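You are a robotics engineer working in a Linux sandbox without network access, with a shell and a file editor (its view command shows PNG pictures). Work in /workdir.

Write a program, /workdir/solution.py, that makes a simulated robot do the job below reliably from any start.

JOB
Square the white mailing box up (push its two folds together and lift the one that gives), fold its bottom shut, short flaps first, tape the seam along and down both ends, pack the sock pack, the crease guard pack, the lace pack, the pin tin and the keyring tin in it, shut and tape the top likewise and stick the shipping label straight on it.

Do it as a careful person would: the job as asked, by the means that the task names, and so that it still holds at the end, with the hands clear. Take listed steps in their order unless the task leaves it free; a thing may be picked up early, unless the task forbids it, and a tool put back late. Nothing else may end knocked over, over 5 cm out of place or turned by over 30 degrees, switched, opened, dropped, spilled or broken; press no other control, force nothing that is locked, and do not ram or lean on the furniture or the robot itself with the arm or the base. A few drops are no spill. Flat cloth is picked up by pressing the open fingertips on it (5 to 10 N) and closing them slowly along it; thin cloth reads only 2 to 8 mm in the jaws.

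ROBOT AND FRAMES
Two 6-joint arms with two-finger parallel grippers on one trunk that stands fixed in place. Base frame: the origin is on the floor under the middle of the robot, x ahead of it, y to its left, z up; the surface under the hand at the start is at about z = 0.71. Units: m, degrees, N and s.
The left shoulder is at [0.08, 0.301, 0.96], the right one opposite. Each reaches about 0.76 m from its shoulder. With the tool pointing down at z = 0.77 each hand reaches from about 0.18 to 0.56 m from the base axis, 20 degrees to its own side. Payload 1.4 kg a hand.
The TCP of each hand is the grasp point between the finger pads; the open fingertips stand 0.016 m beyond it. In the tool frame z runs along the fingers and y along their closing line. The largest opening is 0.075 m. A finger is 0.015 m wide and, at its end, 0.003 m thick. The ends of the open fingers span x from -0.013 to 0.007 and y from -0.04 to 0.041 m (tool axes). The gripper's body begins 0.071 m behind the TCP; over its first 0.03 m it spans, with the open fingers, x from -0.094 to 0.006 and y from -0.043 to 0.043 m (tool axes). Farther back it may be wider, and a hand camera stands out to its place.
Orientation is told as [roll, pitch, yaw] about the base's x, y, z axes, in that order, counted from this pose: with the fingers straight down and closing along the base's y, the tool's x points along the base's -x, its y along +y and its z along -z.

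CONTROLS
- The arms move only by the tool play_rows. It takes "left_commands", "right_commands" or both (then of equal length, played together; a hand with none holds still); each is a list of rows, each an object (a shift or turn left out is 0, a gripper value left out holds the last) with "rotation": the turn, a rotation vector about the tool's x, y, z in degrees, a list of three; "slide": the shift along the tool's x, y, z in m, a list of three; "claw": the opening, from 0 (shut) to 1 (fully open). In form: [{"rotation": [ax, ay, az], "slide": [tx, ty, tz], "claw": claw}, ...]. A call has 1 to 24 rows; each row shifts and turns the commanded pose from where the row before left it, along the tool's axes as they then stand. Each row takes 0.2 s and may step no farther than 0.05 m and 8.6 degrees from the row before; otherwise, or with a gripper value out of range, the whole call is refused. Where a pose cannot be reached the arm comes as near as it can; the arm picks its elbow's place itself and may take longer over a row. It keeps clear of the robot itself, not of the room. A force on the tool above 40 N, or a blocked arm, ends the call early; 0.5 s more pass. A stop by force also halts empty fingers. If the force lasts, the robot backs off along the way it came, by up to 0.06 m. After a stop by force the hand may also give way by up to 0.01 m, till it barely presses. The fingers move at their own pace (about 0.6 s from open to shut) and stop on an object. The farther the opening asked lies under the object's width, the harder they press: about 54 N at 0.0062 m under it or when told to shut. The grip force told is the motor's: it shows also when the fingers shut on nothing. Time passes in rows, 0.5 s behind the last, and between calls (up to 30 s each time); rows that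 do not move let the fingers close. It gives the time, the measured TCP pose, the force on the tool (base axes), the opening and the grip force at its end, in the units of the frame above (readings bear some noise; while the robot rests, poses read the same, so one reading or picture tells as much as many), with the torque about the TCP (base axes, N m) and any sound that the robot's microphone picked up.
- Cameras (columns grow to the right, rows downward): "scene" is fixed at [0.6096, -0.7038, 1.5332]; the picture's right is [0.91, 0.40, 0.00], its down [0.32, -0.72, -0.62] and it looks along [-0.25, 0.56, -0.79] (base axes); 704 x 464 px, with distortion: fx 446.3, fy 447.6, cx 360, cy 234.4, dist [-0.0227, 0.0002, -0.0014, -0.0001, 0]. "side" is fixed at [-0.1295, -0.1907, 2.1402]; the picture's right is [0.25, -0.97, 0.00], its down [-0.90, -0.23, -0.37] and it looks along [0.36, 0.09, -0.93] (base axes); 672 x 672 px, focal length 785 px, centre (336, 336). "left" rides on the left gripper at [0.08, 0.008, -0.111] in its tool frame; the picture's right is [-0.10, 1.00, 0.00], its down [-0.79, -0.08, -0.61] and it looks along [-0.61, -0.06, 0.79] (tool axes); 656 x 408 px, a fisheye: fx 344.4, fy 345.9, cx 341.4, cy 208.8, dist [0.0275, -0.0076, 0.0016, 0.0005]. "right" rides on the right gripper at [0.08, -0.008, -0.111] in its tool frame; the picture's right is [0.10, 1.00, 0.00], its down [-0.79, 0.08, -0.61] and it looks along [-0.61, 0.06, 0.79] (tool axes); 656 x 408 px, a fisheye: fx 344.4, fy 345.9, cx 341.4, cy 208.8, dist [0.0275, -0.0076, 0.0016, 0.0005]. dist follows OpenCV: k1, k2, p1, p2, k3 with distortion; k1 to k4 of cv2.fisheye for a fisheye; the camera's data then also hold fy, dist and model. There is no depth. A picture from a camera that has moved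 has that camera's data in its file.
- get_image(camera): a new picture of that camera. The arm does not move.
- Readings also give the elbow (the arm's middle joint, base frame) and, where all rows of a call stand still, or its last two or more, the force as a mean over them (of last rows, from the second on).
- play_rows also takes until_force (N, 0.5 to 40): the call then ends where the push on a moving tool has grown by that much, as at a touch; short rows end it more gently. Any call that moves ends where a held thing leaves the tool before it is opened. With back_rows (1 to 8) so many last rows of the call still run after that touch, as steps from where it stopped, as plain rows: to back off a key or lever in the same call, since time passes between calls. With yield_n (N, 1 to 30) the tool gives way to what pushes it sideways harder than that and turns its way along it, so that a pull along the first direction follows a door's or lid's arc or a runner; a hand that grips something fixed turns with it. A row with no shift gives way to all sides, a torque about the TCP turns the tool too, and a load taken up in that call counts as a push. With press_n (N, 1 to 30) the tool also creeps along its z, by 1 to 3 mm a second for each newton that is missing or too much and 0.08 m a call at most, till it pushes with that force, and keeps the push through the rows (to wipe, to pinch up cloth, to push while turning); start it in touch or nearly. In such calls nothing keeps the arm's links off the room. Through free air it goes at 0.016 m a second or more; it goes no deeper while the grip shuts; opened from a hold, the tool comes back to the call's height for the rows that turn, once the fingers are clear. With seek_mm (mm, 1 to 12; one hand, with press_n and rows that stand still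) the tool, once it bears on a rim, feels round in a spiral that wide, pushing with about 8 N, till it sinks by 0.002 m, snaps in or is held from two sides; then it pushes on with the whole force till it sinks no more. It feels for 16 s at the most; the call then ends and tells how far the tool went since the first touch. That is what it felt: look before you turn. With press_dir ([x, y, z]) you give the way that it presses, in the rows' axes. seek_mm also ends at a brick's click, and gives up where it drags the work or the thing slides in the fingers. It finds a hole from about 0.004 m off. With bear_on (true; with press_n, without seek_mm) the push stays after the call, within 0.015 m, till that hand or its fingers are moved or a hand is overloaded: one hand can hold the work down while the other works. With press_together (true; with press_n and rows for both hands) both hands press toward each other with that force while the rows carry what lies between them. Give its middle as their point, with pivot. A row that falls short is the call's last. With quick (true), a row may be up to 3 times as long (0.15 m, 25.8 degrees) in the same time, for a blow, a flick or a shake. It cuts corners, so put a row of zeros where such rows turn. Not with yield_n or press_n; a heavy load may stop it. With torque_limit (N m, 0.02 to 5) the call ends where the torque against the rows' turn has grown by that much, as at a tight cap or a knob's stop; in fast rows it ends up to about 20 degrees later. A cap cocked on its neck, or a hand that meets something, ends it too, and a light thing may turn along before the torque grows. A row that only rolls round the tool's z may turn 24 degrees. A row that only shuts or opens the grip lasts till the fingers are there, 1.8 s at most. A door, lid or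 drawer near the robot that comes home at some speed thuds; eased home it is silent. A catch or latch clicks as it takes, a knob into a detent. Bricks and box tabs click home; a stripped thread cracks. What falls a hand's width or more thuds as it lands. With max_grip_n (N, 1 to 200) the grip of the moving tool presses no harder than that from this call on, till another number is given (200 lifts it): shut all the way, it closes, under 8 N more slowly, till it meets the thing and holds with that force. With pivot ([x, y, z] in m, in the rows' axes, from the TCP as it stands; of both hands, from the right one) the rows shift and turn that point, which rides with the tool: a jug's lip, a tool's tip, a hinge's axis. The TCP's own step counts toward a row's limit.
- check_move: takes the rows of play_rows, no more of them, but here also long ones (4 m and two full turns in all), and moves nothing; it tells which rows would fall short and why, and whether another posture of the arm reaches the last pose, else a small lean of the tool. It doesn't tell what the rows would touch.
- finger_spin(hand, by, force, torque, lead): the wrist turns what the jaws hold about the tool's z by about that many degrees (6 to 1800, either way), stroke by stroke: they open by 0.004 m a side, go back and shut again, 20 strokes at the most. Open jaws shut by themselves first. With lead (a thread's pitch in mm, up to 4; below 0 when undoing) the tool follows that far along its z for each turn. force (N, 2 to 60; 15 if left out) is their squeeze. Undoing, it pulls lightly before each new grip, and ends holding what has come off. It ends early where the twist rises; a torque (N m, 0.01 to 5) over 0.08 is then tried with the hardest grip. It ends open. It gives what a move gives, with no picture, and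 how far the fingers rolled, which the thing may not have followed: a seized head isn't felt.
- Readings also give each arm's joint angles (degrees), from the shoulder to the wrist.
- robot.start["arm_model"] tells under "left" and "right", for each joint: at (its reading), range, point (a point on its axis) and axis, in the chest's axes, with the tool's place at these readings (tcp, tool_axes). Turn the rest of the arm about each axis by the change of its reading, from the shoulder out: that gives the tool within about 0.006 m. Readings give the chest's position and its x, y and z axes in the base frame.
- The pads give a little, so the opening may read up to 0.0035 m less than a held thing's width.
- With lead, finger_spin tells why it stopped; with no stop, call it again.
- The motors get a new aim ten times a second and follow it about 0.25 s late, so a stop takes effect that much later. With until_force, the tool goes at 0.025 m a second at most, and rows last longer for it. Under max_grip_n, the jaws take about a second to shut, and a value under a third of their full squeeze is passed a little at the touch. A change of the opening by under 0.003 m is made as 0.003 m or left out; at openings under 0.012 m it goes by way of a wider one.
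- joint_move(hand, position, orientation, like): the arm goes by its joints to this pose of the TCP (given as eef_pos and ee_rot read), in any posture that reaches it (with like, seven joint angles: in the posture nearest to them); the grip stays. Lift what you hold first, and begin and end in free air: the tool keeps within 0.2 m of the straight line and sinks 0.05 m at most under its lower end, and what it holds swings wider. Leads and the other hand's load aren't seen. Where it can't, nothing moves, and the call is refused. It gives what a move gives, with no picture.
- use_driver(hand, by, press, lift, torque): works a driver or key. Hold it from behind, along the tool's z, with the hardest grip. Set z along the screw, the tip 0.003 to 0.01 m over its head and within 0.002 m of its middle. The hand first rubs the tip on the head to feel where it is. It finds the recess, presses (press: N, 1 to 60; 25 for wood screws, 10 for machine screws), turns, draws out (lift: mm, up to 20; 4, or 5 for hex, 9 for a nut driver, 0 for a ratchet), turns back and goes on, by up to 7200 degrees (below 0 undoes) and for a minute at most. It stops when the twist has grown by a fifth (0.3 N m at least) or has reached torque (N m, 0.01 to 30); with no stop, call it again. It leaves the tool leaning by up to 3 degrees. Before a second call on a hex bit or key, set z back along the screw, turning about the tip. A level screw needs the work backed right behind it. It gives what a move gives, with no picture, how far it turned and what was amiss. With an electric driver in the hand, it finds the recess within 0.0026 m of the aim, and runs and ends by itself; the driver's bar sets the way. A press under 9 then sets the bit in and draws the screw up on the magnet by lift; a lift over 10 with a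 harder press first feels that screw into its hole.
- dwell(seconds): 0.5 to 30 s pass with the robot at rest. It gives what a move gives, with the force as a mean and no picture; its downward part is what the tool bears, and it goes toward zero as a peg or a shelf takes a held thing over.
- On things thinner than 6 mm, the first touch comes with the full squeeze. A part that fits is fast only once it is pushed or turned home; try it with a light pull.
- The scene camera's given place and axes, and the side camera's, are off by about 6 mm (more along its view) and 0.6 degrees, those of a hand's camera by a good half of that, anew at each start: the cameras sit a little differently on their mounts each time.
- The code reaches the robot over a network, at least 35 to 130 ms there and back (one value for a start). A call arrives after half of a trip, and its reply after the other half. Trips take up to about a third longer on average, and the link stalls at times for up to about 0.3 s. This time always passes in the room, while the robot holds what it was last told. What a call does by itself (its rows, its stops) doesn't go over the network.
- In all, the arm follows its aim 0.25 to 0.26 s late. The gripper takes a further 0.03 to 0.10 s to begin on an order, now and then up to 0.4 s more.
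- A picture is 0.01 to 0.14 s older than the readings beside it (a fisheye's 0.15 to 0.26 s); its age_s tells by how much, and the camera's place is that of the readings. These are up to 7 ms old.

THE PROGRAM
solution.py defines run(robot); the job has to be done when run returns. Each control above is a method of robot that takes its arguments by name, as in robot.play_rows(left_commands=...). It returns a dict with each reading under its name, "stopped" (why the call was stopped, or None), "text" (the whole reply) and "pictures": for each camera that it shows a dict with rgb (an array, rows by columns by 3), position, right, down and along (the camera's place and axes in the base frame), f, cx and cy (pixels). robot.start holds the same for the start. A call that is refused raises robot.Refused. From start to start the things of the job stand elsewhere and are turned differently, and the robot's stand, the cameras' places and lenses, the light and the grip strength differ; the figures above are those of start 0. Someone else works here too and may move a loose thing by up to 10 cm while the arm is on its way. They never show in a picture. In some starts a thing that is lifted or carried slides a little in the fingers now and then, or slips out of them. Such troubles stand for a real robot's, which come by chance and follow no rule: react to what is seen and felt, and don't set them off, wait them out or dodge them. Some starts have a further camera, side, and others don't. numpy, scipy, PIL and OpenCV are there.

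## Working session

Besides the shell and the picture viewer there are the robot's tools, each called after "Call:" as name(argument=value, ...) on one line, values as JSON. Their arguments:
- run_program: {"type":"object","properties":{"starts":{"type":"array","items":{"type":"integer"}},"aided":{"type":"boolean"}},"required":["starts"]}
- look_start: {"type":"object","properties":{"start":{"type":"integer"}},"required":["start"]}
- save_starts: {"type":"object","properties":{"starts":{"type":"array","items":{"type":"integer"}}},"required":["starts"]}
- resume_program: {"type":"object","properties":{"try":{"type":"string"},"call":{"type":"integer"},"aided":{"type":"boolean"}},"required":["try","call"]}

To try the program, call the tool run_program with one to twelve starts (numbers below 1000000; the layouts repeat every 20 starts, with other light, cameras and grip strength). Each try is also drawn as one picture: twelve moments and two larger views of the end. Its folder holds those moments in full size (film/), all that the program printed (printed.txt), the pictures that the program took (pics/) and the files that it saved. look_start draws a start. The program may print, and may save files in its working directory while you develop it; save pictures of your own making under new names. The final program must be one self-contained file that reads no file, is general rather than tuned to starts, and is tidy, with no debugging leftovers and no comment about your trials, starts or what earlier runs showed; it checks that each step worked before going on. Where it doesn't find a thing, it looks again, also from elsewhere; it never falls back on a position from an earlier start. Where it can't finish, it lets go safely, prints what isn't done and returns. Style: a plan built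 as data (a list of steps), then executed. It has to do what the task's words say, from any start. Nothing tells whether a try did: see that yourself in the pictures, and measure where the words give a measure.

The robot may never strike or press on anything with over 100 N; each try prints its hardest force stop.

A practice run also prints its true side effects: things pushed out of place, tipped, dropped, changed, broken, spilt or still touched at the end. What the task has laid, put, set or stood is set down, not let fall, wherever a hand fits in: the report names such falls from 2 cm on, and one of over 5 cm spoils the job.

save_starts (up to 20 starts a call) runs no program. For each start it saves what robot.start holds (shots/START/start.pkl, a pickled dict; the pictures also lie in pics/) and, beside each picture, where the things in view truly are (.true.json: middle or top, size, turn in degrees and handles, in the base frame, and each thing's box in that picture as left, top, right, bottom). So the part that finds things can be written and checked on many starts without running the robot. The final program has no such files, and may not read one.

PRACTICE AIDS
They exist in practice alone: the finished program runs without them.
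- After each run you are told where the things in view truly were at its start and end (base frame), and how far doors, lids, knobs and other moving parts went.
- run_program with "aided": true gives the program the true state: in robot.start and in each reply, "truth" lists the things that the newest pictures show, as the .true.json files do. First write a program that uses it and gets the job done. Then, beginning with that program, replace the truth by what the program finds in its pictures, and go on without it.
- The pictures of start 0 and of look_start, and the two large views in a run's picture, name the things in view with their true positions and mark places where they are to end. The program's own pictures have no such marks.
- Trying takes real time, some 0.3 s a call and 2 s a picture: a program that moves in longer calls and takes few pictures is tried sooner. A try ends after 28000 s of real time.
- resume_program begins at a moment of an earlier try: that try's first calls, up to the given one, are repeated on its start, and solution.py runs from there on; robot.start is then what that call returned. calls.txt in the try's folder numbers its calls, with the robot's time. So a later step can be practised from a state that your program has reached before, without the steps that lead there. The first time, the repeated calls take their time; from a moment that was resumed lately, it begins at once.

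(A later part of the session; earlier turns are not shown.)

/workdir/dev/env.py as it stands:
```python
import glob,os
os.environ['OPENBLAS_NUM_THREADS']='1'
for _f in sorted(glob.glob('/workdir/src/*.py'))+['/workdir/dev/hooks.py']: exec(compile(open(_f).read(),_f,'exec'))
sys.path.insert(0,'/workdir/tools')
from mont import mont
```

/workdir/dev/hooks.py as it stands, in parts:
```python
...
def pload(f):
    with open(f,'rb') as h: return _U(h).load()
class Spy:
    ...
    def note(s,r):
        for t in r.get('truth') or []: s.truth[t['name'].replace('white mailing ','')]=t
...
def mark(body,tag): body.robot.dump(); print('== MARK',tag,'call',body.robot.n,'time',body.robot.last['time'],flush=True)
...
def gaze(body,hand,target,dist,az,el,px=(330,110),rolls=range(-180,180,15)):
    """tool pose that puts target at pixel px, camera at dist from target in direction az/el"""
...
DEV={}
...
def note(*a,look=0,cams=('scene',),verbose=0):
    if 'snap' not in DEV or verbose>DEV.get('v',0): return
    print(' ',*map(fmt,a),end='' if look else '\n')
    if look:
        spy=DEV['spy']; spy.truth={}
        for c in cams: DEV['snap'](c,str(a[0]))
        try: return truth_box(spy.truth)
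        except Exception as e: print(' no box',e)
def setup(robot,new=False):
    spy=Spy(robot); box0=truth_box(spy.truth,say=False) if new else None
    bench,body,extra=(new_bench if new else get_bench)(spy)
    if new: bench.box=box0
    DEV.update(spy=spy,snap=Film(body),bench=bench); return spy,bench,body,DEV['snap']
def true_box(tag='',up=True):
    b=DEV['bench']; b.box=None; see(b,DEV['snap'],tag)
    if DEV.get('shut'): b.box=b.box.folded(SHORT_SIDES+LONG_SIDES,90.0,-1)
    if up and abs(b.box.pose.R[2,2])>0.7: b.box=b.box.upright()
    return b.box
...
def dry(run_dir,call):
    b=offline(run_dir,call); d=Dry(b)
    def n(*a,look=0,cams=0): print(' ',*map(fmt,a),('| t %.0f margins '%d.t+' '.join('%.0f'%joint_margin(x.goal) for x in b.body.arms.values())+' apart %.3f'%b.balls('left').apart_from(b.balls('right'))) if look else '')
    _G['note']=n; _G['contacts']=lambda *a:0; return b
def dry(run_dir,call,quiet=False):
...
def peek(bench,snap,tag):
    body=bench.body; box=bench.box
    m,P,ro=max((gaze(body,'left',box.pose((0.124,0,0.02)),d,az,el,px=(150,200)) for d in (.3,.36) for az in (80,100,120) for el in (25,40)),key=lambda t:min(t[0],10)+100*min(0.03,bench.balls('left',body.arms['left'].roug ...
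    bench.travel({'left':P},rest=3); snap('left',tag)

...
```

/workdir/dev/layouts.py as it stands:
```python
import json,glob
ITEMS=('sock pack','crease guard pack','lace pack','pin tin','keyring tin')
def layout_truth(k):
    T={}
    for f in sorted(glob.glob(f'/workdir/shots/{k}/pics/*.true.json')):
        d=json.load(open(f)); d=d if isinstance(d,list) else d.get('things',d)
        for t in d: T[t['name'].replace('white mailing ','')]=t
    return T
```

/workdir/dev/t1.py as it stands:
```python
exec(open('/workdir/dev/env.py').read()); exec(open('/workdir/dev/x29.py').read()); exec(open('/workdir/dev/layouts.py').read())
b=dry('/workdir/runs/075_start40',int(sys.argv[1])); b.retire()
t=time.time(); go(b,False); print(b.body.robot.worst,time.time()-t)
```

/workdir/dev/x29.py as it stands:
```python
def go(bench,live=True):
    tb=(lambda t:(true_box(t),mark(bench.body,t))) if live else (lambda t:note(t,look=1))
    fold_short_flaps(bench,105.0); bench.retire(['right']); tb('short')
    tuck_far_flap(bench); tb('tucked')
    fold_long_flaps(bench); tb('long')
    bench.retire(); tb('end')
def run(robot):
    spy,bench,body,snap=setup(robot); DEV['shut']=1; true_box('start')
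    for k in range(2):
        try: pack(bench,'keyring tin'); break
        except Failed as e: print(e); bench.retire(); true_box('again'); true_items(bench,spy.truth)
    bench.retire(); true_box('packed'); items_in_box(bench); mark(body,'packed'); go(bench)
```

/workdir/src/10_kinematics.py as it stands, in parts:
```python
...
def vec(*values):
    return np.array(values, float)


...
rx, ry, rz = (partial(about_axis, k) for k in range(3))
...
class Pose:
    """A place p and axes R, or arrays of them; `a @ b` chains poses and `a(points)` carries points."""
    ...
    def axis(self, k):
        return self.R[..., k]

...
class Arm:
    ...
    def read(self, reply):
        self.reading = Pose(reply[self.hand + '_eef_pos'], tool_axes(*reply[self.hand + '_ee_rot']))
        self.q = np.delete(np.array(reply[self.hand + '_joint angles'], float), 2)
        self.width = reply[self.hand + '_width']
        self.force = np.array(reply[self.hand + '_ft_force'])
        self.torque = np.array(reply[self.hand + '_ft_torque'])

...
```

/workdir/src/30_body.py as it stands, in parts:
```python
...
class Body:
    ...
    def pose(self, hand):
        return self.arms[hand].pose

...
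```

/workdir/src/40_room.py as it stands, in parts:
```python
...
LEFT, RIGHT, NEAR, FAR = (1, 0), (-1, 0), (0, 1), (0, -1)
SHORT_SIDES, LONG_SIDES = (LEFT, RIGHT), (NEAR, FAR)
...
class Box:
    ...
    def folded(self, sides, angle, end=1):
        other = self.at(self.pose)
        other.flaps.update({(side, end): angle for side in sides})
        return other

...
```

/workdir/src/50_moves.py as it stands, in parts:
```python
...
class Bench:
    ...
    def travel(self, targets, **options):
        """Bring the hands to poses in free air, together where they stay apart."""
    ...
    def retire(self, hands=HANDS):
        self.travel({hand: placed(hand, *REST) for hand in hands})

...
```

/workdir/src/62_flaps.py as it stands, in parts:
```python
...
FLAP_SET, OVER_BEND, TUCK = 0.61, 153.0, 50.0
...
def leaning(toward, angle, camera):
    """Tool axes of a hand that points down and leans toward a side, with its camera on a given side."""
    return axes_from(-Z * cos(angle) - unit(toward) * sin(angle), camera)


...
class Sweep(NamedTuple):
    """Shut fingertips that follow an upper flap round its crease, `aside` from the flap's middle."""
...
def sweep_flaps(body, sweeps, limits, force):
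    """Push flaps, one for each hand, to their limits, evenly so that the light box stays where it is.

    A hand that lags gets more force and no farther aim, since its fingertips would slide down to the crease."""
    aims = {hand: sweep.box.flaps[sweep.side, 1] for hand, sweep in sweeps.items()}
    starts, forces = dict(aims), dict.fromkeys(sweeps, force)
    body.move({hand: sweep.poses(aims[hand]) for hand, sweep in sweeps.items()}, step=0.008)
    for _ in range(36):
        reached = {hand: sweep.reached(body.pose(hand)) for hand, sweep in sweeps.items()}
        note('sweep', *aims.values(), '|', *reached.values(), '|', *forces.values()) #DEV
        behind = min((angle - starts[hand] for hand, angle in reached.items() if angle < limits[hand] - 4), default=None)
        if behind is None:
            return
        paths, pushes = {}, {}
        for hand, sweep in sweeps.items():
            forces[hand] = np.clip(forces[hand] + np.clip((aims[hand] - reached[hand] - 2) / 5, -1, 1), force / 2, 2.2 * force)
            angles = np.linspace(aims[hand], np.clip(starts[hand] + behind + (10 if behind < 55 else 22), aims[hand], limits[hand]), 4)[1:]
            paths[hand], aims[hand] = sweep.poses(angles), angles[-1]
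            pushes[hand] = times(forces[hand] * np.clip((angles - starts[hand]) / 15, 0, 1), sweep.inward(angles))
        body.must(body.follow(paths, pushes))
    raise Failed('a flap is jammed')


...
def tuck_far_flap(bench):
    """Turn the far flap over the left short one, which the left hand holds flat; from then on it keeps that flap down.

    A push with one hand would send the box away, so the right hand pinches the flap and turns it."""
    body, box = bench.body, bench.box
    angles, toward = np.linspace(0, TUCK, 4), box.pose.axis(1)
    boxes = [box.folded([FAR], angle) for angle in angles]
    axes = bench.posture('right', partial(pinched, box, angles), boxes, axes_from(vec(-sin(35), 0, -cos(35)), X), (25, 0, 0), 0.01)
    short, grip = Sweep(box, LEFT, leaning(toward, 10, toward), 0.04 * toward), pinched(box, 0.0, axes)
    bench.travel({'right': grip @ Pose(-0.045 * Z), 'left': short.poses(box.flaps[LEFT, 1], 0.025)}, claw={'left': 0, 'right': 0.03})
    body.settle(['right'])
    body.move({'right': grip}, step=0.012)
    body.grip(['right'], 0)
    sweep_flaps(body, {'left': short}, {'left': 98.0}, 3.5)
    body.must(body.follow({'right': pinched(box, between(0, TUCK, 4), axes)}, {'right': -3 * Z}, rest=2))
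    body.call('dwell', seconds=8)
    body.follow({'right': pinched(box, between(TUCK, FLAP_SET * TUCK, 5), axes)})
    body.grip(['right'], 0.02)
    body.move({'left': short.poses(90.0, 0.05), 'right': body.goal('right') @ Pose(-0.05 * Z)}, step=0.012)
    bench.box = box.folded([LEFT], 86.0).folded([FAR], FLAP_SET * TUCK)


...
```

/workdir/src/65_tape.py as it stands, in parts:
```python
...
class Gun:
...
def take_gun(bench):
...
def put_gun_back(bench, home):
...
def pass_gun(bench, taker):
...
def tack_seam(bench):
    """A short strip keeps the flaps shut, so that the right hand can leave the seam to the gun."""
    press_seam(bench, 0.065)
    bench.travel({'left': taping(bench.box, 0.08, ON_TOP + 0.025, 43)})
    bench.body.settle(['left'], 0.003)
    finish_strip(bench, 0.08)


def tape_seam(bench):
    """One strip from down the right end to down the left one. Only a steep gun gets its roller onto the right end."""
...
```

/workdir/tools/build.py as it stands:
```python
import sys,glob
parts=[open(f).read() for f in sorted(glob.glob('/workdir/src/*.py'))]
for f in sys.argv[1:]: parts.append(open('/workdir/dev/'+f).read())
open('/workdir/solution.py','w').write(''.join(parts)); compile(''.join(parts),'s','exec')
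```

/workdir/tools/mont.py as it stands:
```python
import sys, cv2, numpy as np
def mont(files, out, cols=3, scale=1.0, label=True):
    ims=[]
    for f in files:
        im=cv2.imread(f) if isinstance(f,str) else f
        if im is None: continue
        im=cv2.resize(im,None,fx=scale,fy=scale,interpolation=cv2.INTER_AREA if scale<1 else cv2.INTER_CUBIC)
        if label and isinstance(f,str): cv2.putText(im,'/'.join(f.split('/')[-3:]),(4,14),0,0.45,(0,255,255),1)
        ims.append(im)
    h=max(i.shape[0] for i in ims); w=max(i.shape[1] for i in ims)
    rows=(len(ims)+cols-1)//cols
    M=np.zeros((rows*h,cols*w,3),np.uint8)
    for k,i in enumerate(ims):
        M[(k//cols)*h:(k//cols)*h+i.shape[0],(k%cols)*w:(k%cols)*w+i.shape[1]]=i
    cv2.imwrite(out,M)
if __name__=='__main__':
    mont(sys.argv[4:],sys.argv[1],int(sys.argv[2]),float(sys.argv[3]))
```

```bash
cd /workdir; python3 - <<'EOF'
p='/workdir/src/62_flaps.py'; s=open(p).read()
s=s.replace("angles, toward = np.linspace(0, TUCK, 4), box.pose.axis(1)","angles, along = np.linspace(0, TUCK, 4), box.pose.axis(0)")
s=s.replace("Sweep(box, LEFT, leaning(toward, 10, toward), 0.04 * toward)","Sweep(box, LEFT, leaning(along, 30, along), 0.025 * box.pose.axis(1))")
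open(p,'w').write(s)
EOF
python3 dev/t1.py 417 2>&1 | grep -v sweep; sed -i "s/note('sweep', \*aims.values(), '|', \*reached.values(), '|', \*forces.values())/note('sweep', *aims.values(), '|', *reached.values(), '|', *forces.values(), verbose=1)/" src/62_flaps.py; sed -i "s/DEV\['shut'\]=1; true_box('start')/DEV['shut']=1; DEV['v']=1; true_box('start')/" dev/x29.py; python3 tools/build.py hooks.py x29.py
```

```text
  creased | t 21 jl 12 rooml 77 jr 12 roomr 75 apart 32
  short | t 38 jl 50 rooml 112 jr 12 roomr 77 apart 43
  posture right [24.  0.  0.] 0.7586 
  tucked | t 67 jl 49 rooml 94 jr 13 roomr 68 apart 35
  creased | t 86 jl 38 rooml 6 apart 12 jr 39 roomr 95
  long | t 99 jl 42 rooml 41 jr 42 roomr 121 apart 13
  end | t 103 jl 12 rooml 58 jr 12 roomr 137 apart 89
{} 7.17199182510376
```

Call:
resume_program(try="075_start40", call=417, aided=true)

```text
start 40: the program ran to its end; ended at 951 s after 107 calls; force stops 0; side effects: none; picture: runs/076_start40/film.png
truly, at the start (base frame, m): white mailing box middle [0.335, 0.035, 0.712], turned -90.0 degrees; sock pack middle [0.445, 0.37, 0.735], turned -90.0 degrees; white mailing box inside top [0.29, 0.035, 0.798], turned -90.0 degrees; crease guard pack middle [0.35, 0.375, 0.733], turned -90.0 degrees; lace pack middle [0.26, 0.38, 0.729], turned -90.0 degrees; pin tin middle [0.405, 0.25, 0.729], turned -90.0 degrees; keyring tin middle [0.29, 0.255, 0.727], turned -90.0 degrees; shipping label middle [0.37, -0.512, 0.791], turned -90.0 degrees; white mailing box front bottom flap middle [0.241, 0.035, 0.712], turned to 0.0 degrees (shut 90.0, open 0.0); white mailing box left bottom flap middle [0.245, 0.07, 0.719], turned to 0.0 degrees (shut 90.0, open 0.0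); white mailing box left wall middle [0.335, 0.07, 0.719], turned to 2.0 degrees (shut 90.0, open 0.0); white mailing box back bottom flap middle [0.241, -0.135, 0.722], turned to 0.0 degrees (shut 90.0, open 0.0); white mailing box back wall middle [0.335, -0.135, 0.722], turned to 178.0 degrees (shut 90.0, open 0.0); white mailing box right bottom flap middle [0.245, -0.17, 0.715], turned to -0.0 degrees (shut 90.0, open 0.0); white mailing box right wall middle [0.335, -0.17, 0.715], turned to 2.0 degrees (shut 90.0, open 0.0); white mailing box front top flap middle [0.429, 0.035, 0.712], turned to 0.0 degrees (shut 90.0, open 0.0)
truly, at the end (base frame, m): white mailing box middle [0.401, -0.026, 0.762], turned -95.0 degrees; lace pack middle [0.287, 0.0, 0.768], turned -91.0 degrees; pin tin middle [0.355, -0.032, 0.762], turned -159.0 degrees; keyring tin middle [0.371, 0.026, 0.763], turned 81.0 degrees; shipping label middle [0.37, -0.512, 0.791], turned -90.0 degrees; label feeder middle [0.396, -0.512, 0.753], turned -90.0 degrees; red tape gun middle [0.373, -0.366, 0.745], turned 0.0 degrees; tan work board middle [0.365, -0.44, 0.713], turned -90.0 degrees; prize board middle [0.35, 0.325, 0.713], turned -90.0 degrees; red t-shirt middle [0.474, 0.629, 0.75], its own corners (two of the hem, then the upper outer ends) [[0.555, 0.584, 0.716], [0.387, 0.559, 0.726], [0.41, 0.616, 0.715], [0.51, 0.629, 0.715]], the middle of its top edge [0.387, 0.689, 0.72], 19% lying open; white mailing box right wall middle [0.304, -0.14, 0.762], turned to 89.8 degrees (shut 90.0, open 0.0); white mailing box right top flap middle [0.308, -0.097, 0.809], turned to 90.5 degrees (shut 90.0, open 0.0); white mailing box left wall middle [0.326, 0.103, 0.762], turned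 to 89.8 degrees (shut 90.0, open 0.0); white mailing box left top flap middle [0.322, 0.06, 0.811], turned to 87.6 degrees (shut 90.0, open 0.0)
truly, parts that move: white mailing box front bottom flap turns from 90 (shut) to 0 (open) degrees: 0 at the start, 0 to 90.2 on the way, 90 at the end; white mailing box left bottom flap turns from 90 (shut) to 0 (open) degrees: 0 at the start, 0 to 90 on the way, 89.7 at the end; white mailing box left wall turns from 90 (shut) to 0 (open) degrees: 2 at the start, 2 to 89.8 on the way, 89.8 at the end; white mailing box back bottom flap turns from 90 (shut) to 0 (open) degrees: 0 at the start, 0 to 90.2 on the way, 90 at the end; white mailing box back wall turns from 90 (shut) to 0 (open) degrees: 178 at the start, 90.2 to 178 on the way, 90.2 at the end; white mailing box right bottom flap turns from 90 (shut) to 0 (open) degrees: -0 at the start, -0 to 90 on the way, 89.7 at the end; white mailing box right wall turns from 90 (shut) to 0 (open) degrees: 2 at the start, 2 to 89.8 on the way, 89.8 at the end; white mailing box front top flap turns from 90 (shut) to 0 (open) degrees: 0 at the start, -0.3 to 90 on the way, 52.2 at the end
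8/7 B:90,0,0,90 T:1,-0,0,0
  laid 0.0528 [9.801 0.495 9.754] [-0.3  0.9  5.8]   box [ 0.316 -0.018  0.762] u [ 0.08  1.   -0.  ] w [-0.  0.  1.] yaw 85.3 corner 90.2 fit mm 0.9/11 B:90,90,90,90 T:-1,0,1,-1
  packed   box [ 0.316 -0.018  0.762] u [0.08 1.   0.  ] w [ 0. -0.  1.] yaw 85.2 corner 90.2 fit mm 0.4/5 B:0,0,0,0 T:-1,-0,0,0
   items sock [15. 31. 21.] 2/0 lace [16. 30. 53.] 4/0 pin  [-10. -41.  47.] -63/3 keyr [ 50. -52.  48.] -3/3
== MARK packed call 475 time 824.7
  sweep -1.2 -0 | -2 -2 | 3.5 3.5
  sweep 6.8 8 | 6 7 | 3.26 3.5
  sweep 15.8 17 | 14 14 | 3.02 3.3
  sweep 22.8 24 | 17 19 | 2.98 3.5
  sweep 27 28.2 | 21 25 | 3.74 4.1
  sweep 31 32.2 | 27 29 | 4.54 4.34
  sweep 37 38.2 | 34 36 | 4.94 4.58
  sweep 44 45.2 | 43 43 | 5.14 4.62
  sweep 51.8 53 | 50 52 | 4.94 4.66
  sweep 60 61.2 | 60 61 | 4.9 4.46
  sweep 81.8 83 | 82 84 | 4.5 4.1
  sweep 104 105.2 | 107 108 | 4.06 3.5
  sweep 105 130 | 107 130 | 3.06 2.54
  sweep 105 152 | 108 148 | 2.26 2.14
  sweep 105 153 | 107 150 | 1.75 2.54
  creased   box [ 0.316 -0.018  0.762] u [ 0.08  1.   -0.  ] w [-0.  0.  1.] yaw 85.3 corner 90.2 fit mm 0.8/11 B:90,90,90,90 T:107,149,0,-1
  short   box [ 0.316 -0.018  0.762] u [ 0.08  1.   -0.  ] w [-0.  0.  1.] yaw 85.3 corner 90.2 fit mm 1.0/11 B:90,90,90,90 T:64,91,0,-1
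== MARK short call 500 time 869.0
  posture right [24.  0.  0.] 0.7586
  sweep 63.7 | 63 | 3.5
  sweep 73 | 72 | 3.24
  sweep 82 | 82 | 3.04
  sweep 92 | 91 | 2.64
  sweep 98 | 98 | 2.44
  tucked   box [ 0.315 -0.018  0.762] u [ 0.09  1.   -0.  ] w [0. 0. 1.] yaw 84.9 corner 90.2 fit mm 0.6/11 B:90,0,90,90 T:85,90,26,-1
== MARK tucked call 518 time 903.5
  sweep -0.7 26.5 | -4 25 | 6 6
  sweep 6 33.2 | 5 30 | 6.26 5.9
  sweep 12.8 40 | 11 45 | 6.06 6.14
  sweep 21 48.2 | 18 50 | 6.02 5.14
  sweep 28 55.2 | 26 52 | 6.22 4.38
  sweep 34.8 62 | 32 59 | 6.22 4.62
  sweep 41.8 69 | 40 64 | 6.38 4.82
  sweep 46.8 74 | 46 70 | 6.34 5.42
  sweep 52.8 80 | 52 80 | 6.1 5.82
  sweep 62 88 | 61 89 | 5.86 5.42
  sweep 83 88 | 86 89 | 5.66 4.82
  creased   box [ 0.315 -0.019  0.762] u [ 0.09  1.   -0.  ] w [0. 0. 1.] yaw 84.9 corner 90.2 fit mm 0.5/11 B:0,90,90,90 T:90,90,90,86
  long   box [ 0.315 -0.019  0.762] u [ 0.09  1.   -0.  ] w [-0.  0.  1.] yaw 84.9 corner 90.2 fit mm 0.7/12 B:90,90,90,90 T:88,90,52,51
== MARK long call 538 time 944.2
  end   box [ 0.315 -0.019  0.762] u [ 0.09  1.   -0.  ] w [0. 0. 1.] yaw 84.9 corner 90.2 fit mm 0.4/6 B:0,90,0,0 T:88,90,0,0
== MARK end call 541 time 950.8
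```

```bash
cd /workdir; tools/m
ls view | head -50; python3 - <<'EOF'
exec(open('/workdir/dev/env.py').read()); exec(open('/workdir/dev/layouts.py').read())
for k in range(20):
    T=layout_truth(k)
    if 'label feeder' in T: print(k,T['label feeder'],T['shipping label']); break
V=pload('/workdir/runs/076_start40/views.pkl')
for v in V:
    if 'label feeder' in v.truth: print(v.truth['label feeder'],v.truth['shipping label']); break
EOF
ls runs/002*/pics runs/001*/pics | head -40
```

```text
076_start40 packed=456 short=481 tucked=499 long=519 end=522
a.png
b.png
med_left.png
med_right.png
7 {'name': 'label feeder', 'centre': [0.536, -0.62, 0.753], 'size': [0.12, 0.118, 0.075], 'yaw': -90.0, 'tilt': 0, 'foot_top_z': [0.716, 0.791], 'box': [493, 148, 572, 216]} {'name': 'shipping label', 'centre': [0.51, -0.62, 0.791], 'size': [0.076, 0.114, 0.0], 'yaw': -90.0, 'tilt': 0, 'foot_top_z': [0.79, 0.792], 'box': [514, 155, 578, 192]}
{'name': 'label feeder', 'centre': [0.396, -0.512, 0.753], 'size': [0.12, 0.118, 0.075], 'yaw': -90.0, 'tilt': 0, 'foot_top_z': [0.716, 0.791]} {'name': 'shipping label', 'centre': [0.37, -0.512, 0.791], 'size': [0.076, 0.114, 0.0], 'yaw': -90.0, 'tilt': 0, 'foot_top_z': [0.79, 0.792]}
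runs/002_start0/pics:
000_left.json
000_left.png
000_right.json
000_right.png
000_scene.json
000_scene.png
000_side.json
000_side.png
002_right.json
002_right.png
004_right.json
004_right.png
006_right.json
006_right.png
009_right.json
009_right.png
010_side.json
010_side.png
012_right.json
012_right.png
014_right.json
014_right.png
017_right.json
017_right.png
019_right.json
019_right.png
021_right.json
021_right.png
024_right.json
024_right.png
026_right.json
026_right.pngls: cannot access 'runs/001*/pics': No such file or directory
```

```bash
cd /workdir; cat > dev/x30.py <<'EOF'
def go(bench,live=True):
    body=bench.body; home=bench.things['gun'].pose
    tb=(lambda t:(true_box(t),mark(bench.body,t))) if live else (lambda t:note(t,look=1))
    take_gun(bench); pass_gun(bench,'left'); bench.retire(['right']); tb('passed')
    if live: bench.box=bench.box.folded(SHORT_SIDES,90.).folded(LONG_SIDES,52.)
    tack_seam(bench); tb('tacked')
    if live: bench.box=bench.box.folded(SHORT_SIDES+LONG_SIDES,90.)
    tape_seam(bench); bench.retire(['right']); note('taped',look=1,cams=C)
    if live: peek(bench,DEV['snap'],'wall'); mark(body,'taped')
    pass_gun(bench,'right'); put_gun_back(bench,home); bench.retire(); tb('done')
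def run(robot):
    spy,bench,body,snap=setup(robot); DEV['shut']=1; true_box('start'); bench.box=bench.box.folded(SHORT_SIDES,90.).folded(LONG_SIDES,52.)
    g=spy.truth['red tape gun']; print(g); bench.things['gun']=Gun(Pose(vec(*g['centre'])+(.3996-.373,-.3551+.366,0),rz(g['yaw'])))
    for tag,t,d,az,el in (('feeder',(.34,-.512,.78),.2,120,15),('feeder',(.36,-.512,.79),.18,180,60),('card',(.57,-.1,.82),.27,190,35)):
        m,P,ro=gaze(body,'right',t,d,az,el,px=(330,130)); print(tag,m)
        if m>0: bench.travel({'right':P},rest=3); snap('right',tag)
    go(bench)
EOF
cat > dev/t1.py <<'EOF'
exec(open('/workdir/dev/env.py').read()); exec(open('/workdir/dev/x30.py').read())
b=dry('/workdir/runs/076_start40',522); b.box=b.box.folded(SHORT_SIDES,90.).folded(LONG_SIDES,52.); print(b.things['gun'].pose.p)
for tag,t,d,az,el in (('feeder',(.34,-.512,.78),.2,120,15),('feeder',(.34,-.512,.78),.22,130,25),('feeder',(.36,-.512,.79),.18,180,60),('card',(.57,-.1,.82),.27,190,35)): print(gaze(b.body,'right',t,d,az,el,px=(330,130))[0])
t=time.time(); go(b,False); print(b.body.robot.worst,time.time()-t)
EOF
python3 dev/t1.py; python3 - <<'EOF'
exec(open('/workdir/dev/env.py').read())
for r in ('076_start40','055_start40','054_start40'):
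  for v in pload('/workdir/runs/%s/views.pkl'%r):
    if 'red tape gun' in v.truth: print(r,v.truth['red tape gun']); break
EOF
```

```text
[ 0.4   -0.355  0.745]
24.069132244066395
27.9567097364326
55.082834765982966
65.74248083498948
  handle right 0 
  meet [  0.457  -0.074   1.199 -96.157  25.557 102.309] 1.043 
  offered | t 20 jr 15 roomr 13 apart 79 jl 13 rooml 187
  handle left 0 
  passed | t 36 jl 25 rooml 181 apart 3 jr 12 roomr 58
  tacked | t 81 jr 13 roomr 90 apart 36 jl 15 rooml 55
  posture right [-6.  8. -4.] 0.1748 
  taped | t 154 jr 12 roomr 4 apart -13 jl 15 rooml 41
  meet [  0.457  -0.074   1.199 -96.157  25.557 102.309] 1.043 
  offered | t 168 jl 29 rooml 79 apart 33 jr 18 roomr 58
  handle right 0 
  done | t 194 jr 12 roomr 2 apart 2 jl 12 rooml 171
{} 14.47709345817566
076_start40 {'name': 'red tape gun', 'centre': [0.373, -0.366, 0.745], 'size': [0.307, 0.125, 0.058], 'yaw': 0.0, 'tilt': 0, 'foot_top_z': [0.716, 0.774], 'handles': [[0.28, -0.383, 0.745]]}
055_start40 {'name': 'red tape gun', 'centre': [0.364, -0.367, 0.835], 'size': [0.307, 0.125, 0.058], 'yaw': 0.0, 'tilt': 0, 'foot_top_z': [0.806, 0.865], 'handles': [[0.271, -0.384, 0.836]]}
054_start40 {'name': 'red tape gun', 'centre': [0.363, -0.365, 0.745], 'size': [0.307, 0.125, 0.058], 'yaw': 0.0, 'tilt': 0, 'foot_top_z': [0.716, 0.774], 'handles': [[0.27, -0.382, 0.745]]}
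```

```bash
cd /workdir && ls && wc -l src/*.py && ls dev tools
```

```text
dev
pics
runs
shots
solution.py
src
src_v1
start0
state
tools
view
  284 src/10_kinematics.py
  214 src/20_cameras.py
  199 src/30_body.py
  154 src/40_room.py
  101 src/50_moves.py
  108 src/55_square.py
  100 src/60_box.py
  126 src/62_flaps.py
  175 src/65_tape.py
  120 src/70_pack.py
 1581 total
dev:
a1.py
a10.py
a2.py
a3.py
a4.py
a5.py
a6.py
a7.py
a8.py
a9.py
b1.py
b2.py
b3.py
b4.py
c1.py
c2.py
c3.py
cam.py
e1.py
e2.py
env.py
hooks.py
kin.py
layouts.py
lib0.py
lib1.py
ortho.py
sfm.py
t1.py
t2.py
t3.py
t4.py
t5.py
t6.py
t7.py
t8.py
t9.py
x1.py
x10.py
x11.py
x12.py
x13.py
x14.py
x15.py
x16.py
x17.py
x18.py
x19.py
x2.py
x20.py
x21.py
x22.py
x23.py
x24.py
x25.py
x26.py
x27.py
x28.py
x29.py
x3.py
x30.py
x4.py
x5.py
x6.py
x7.py
x8.py
x9.py

tools:
build.py
m
mont.py
p
v
z
```

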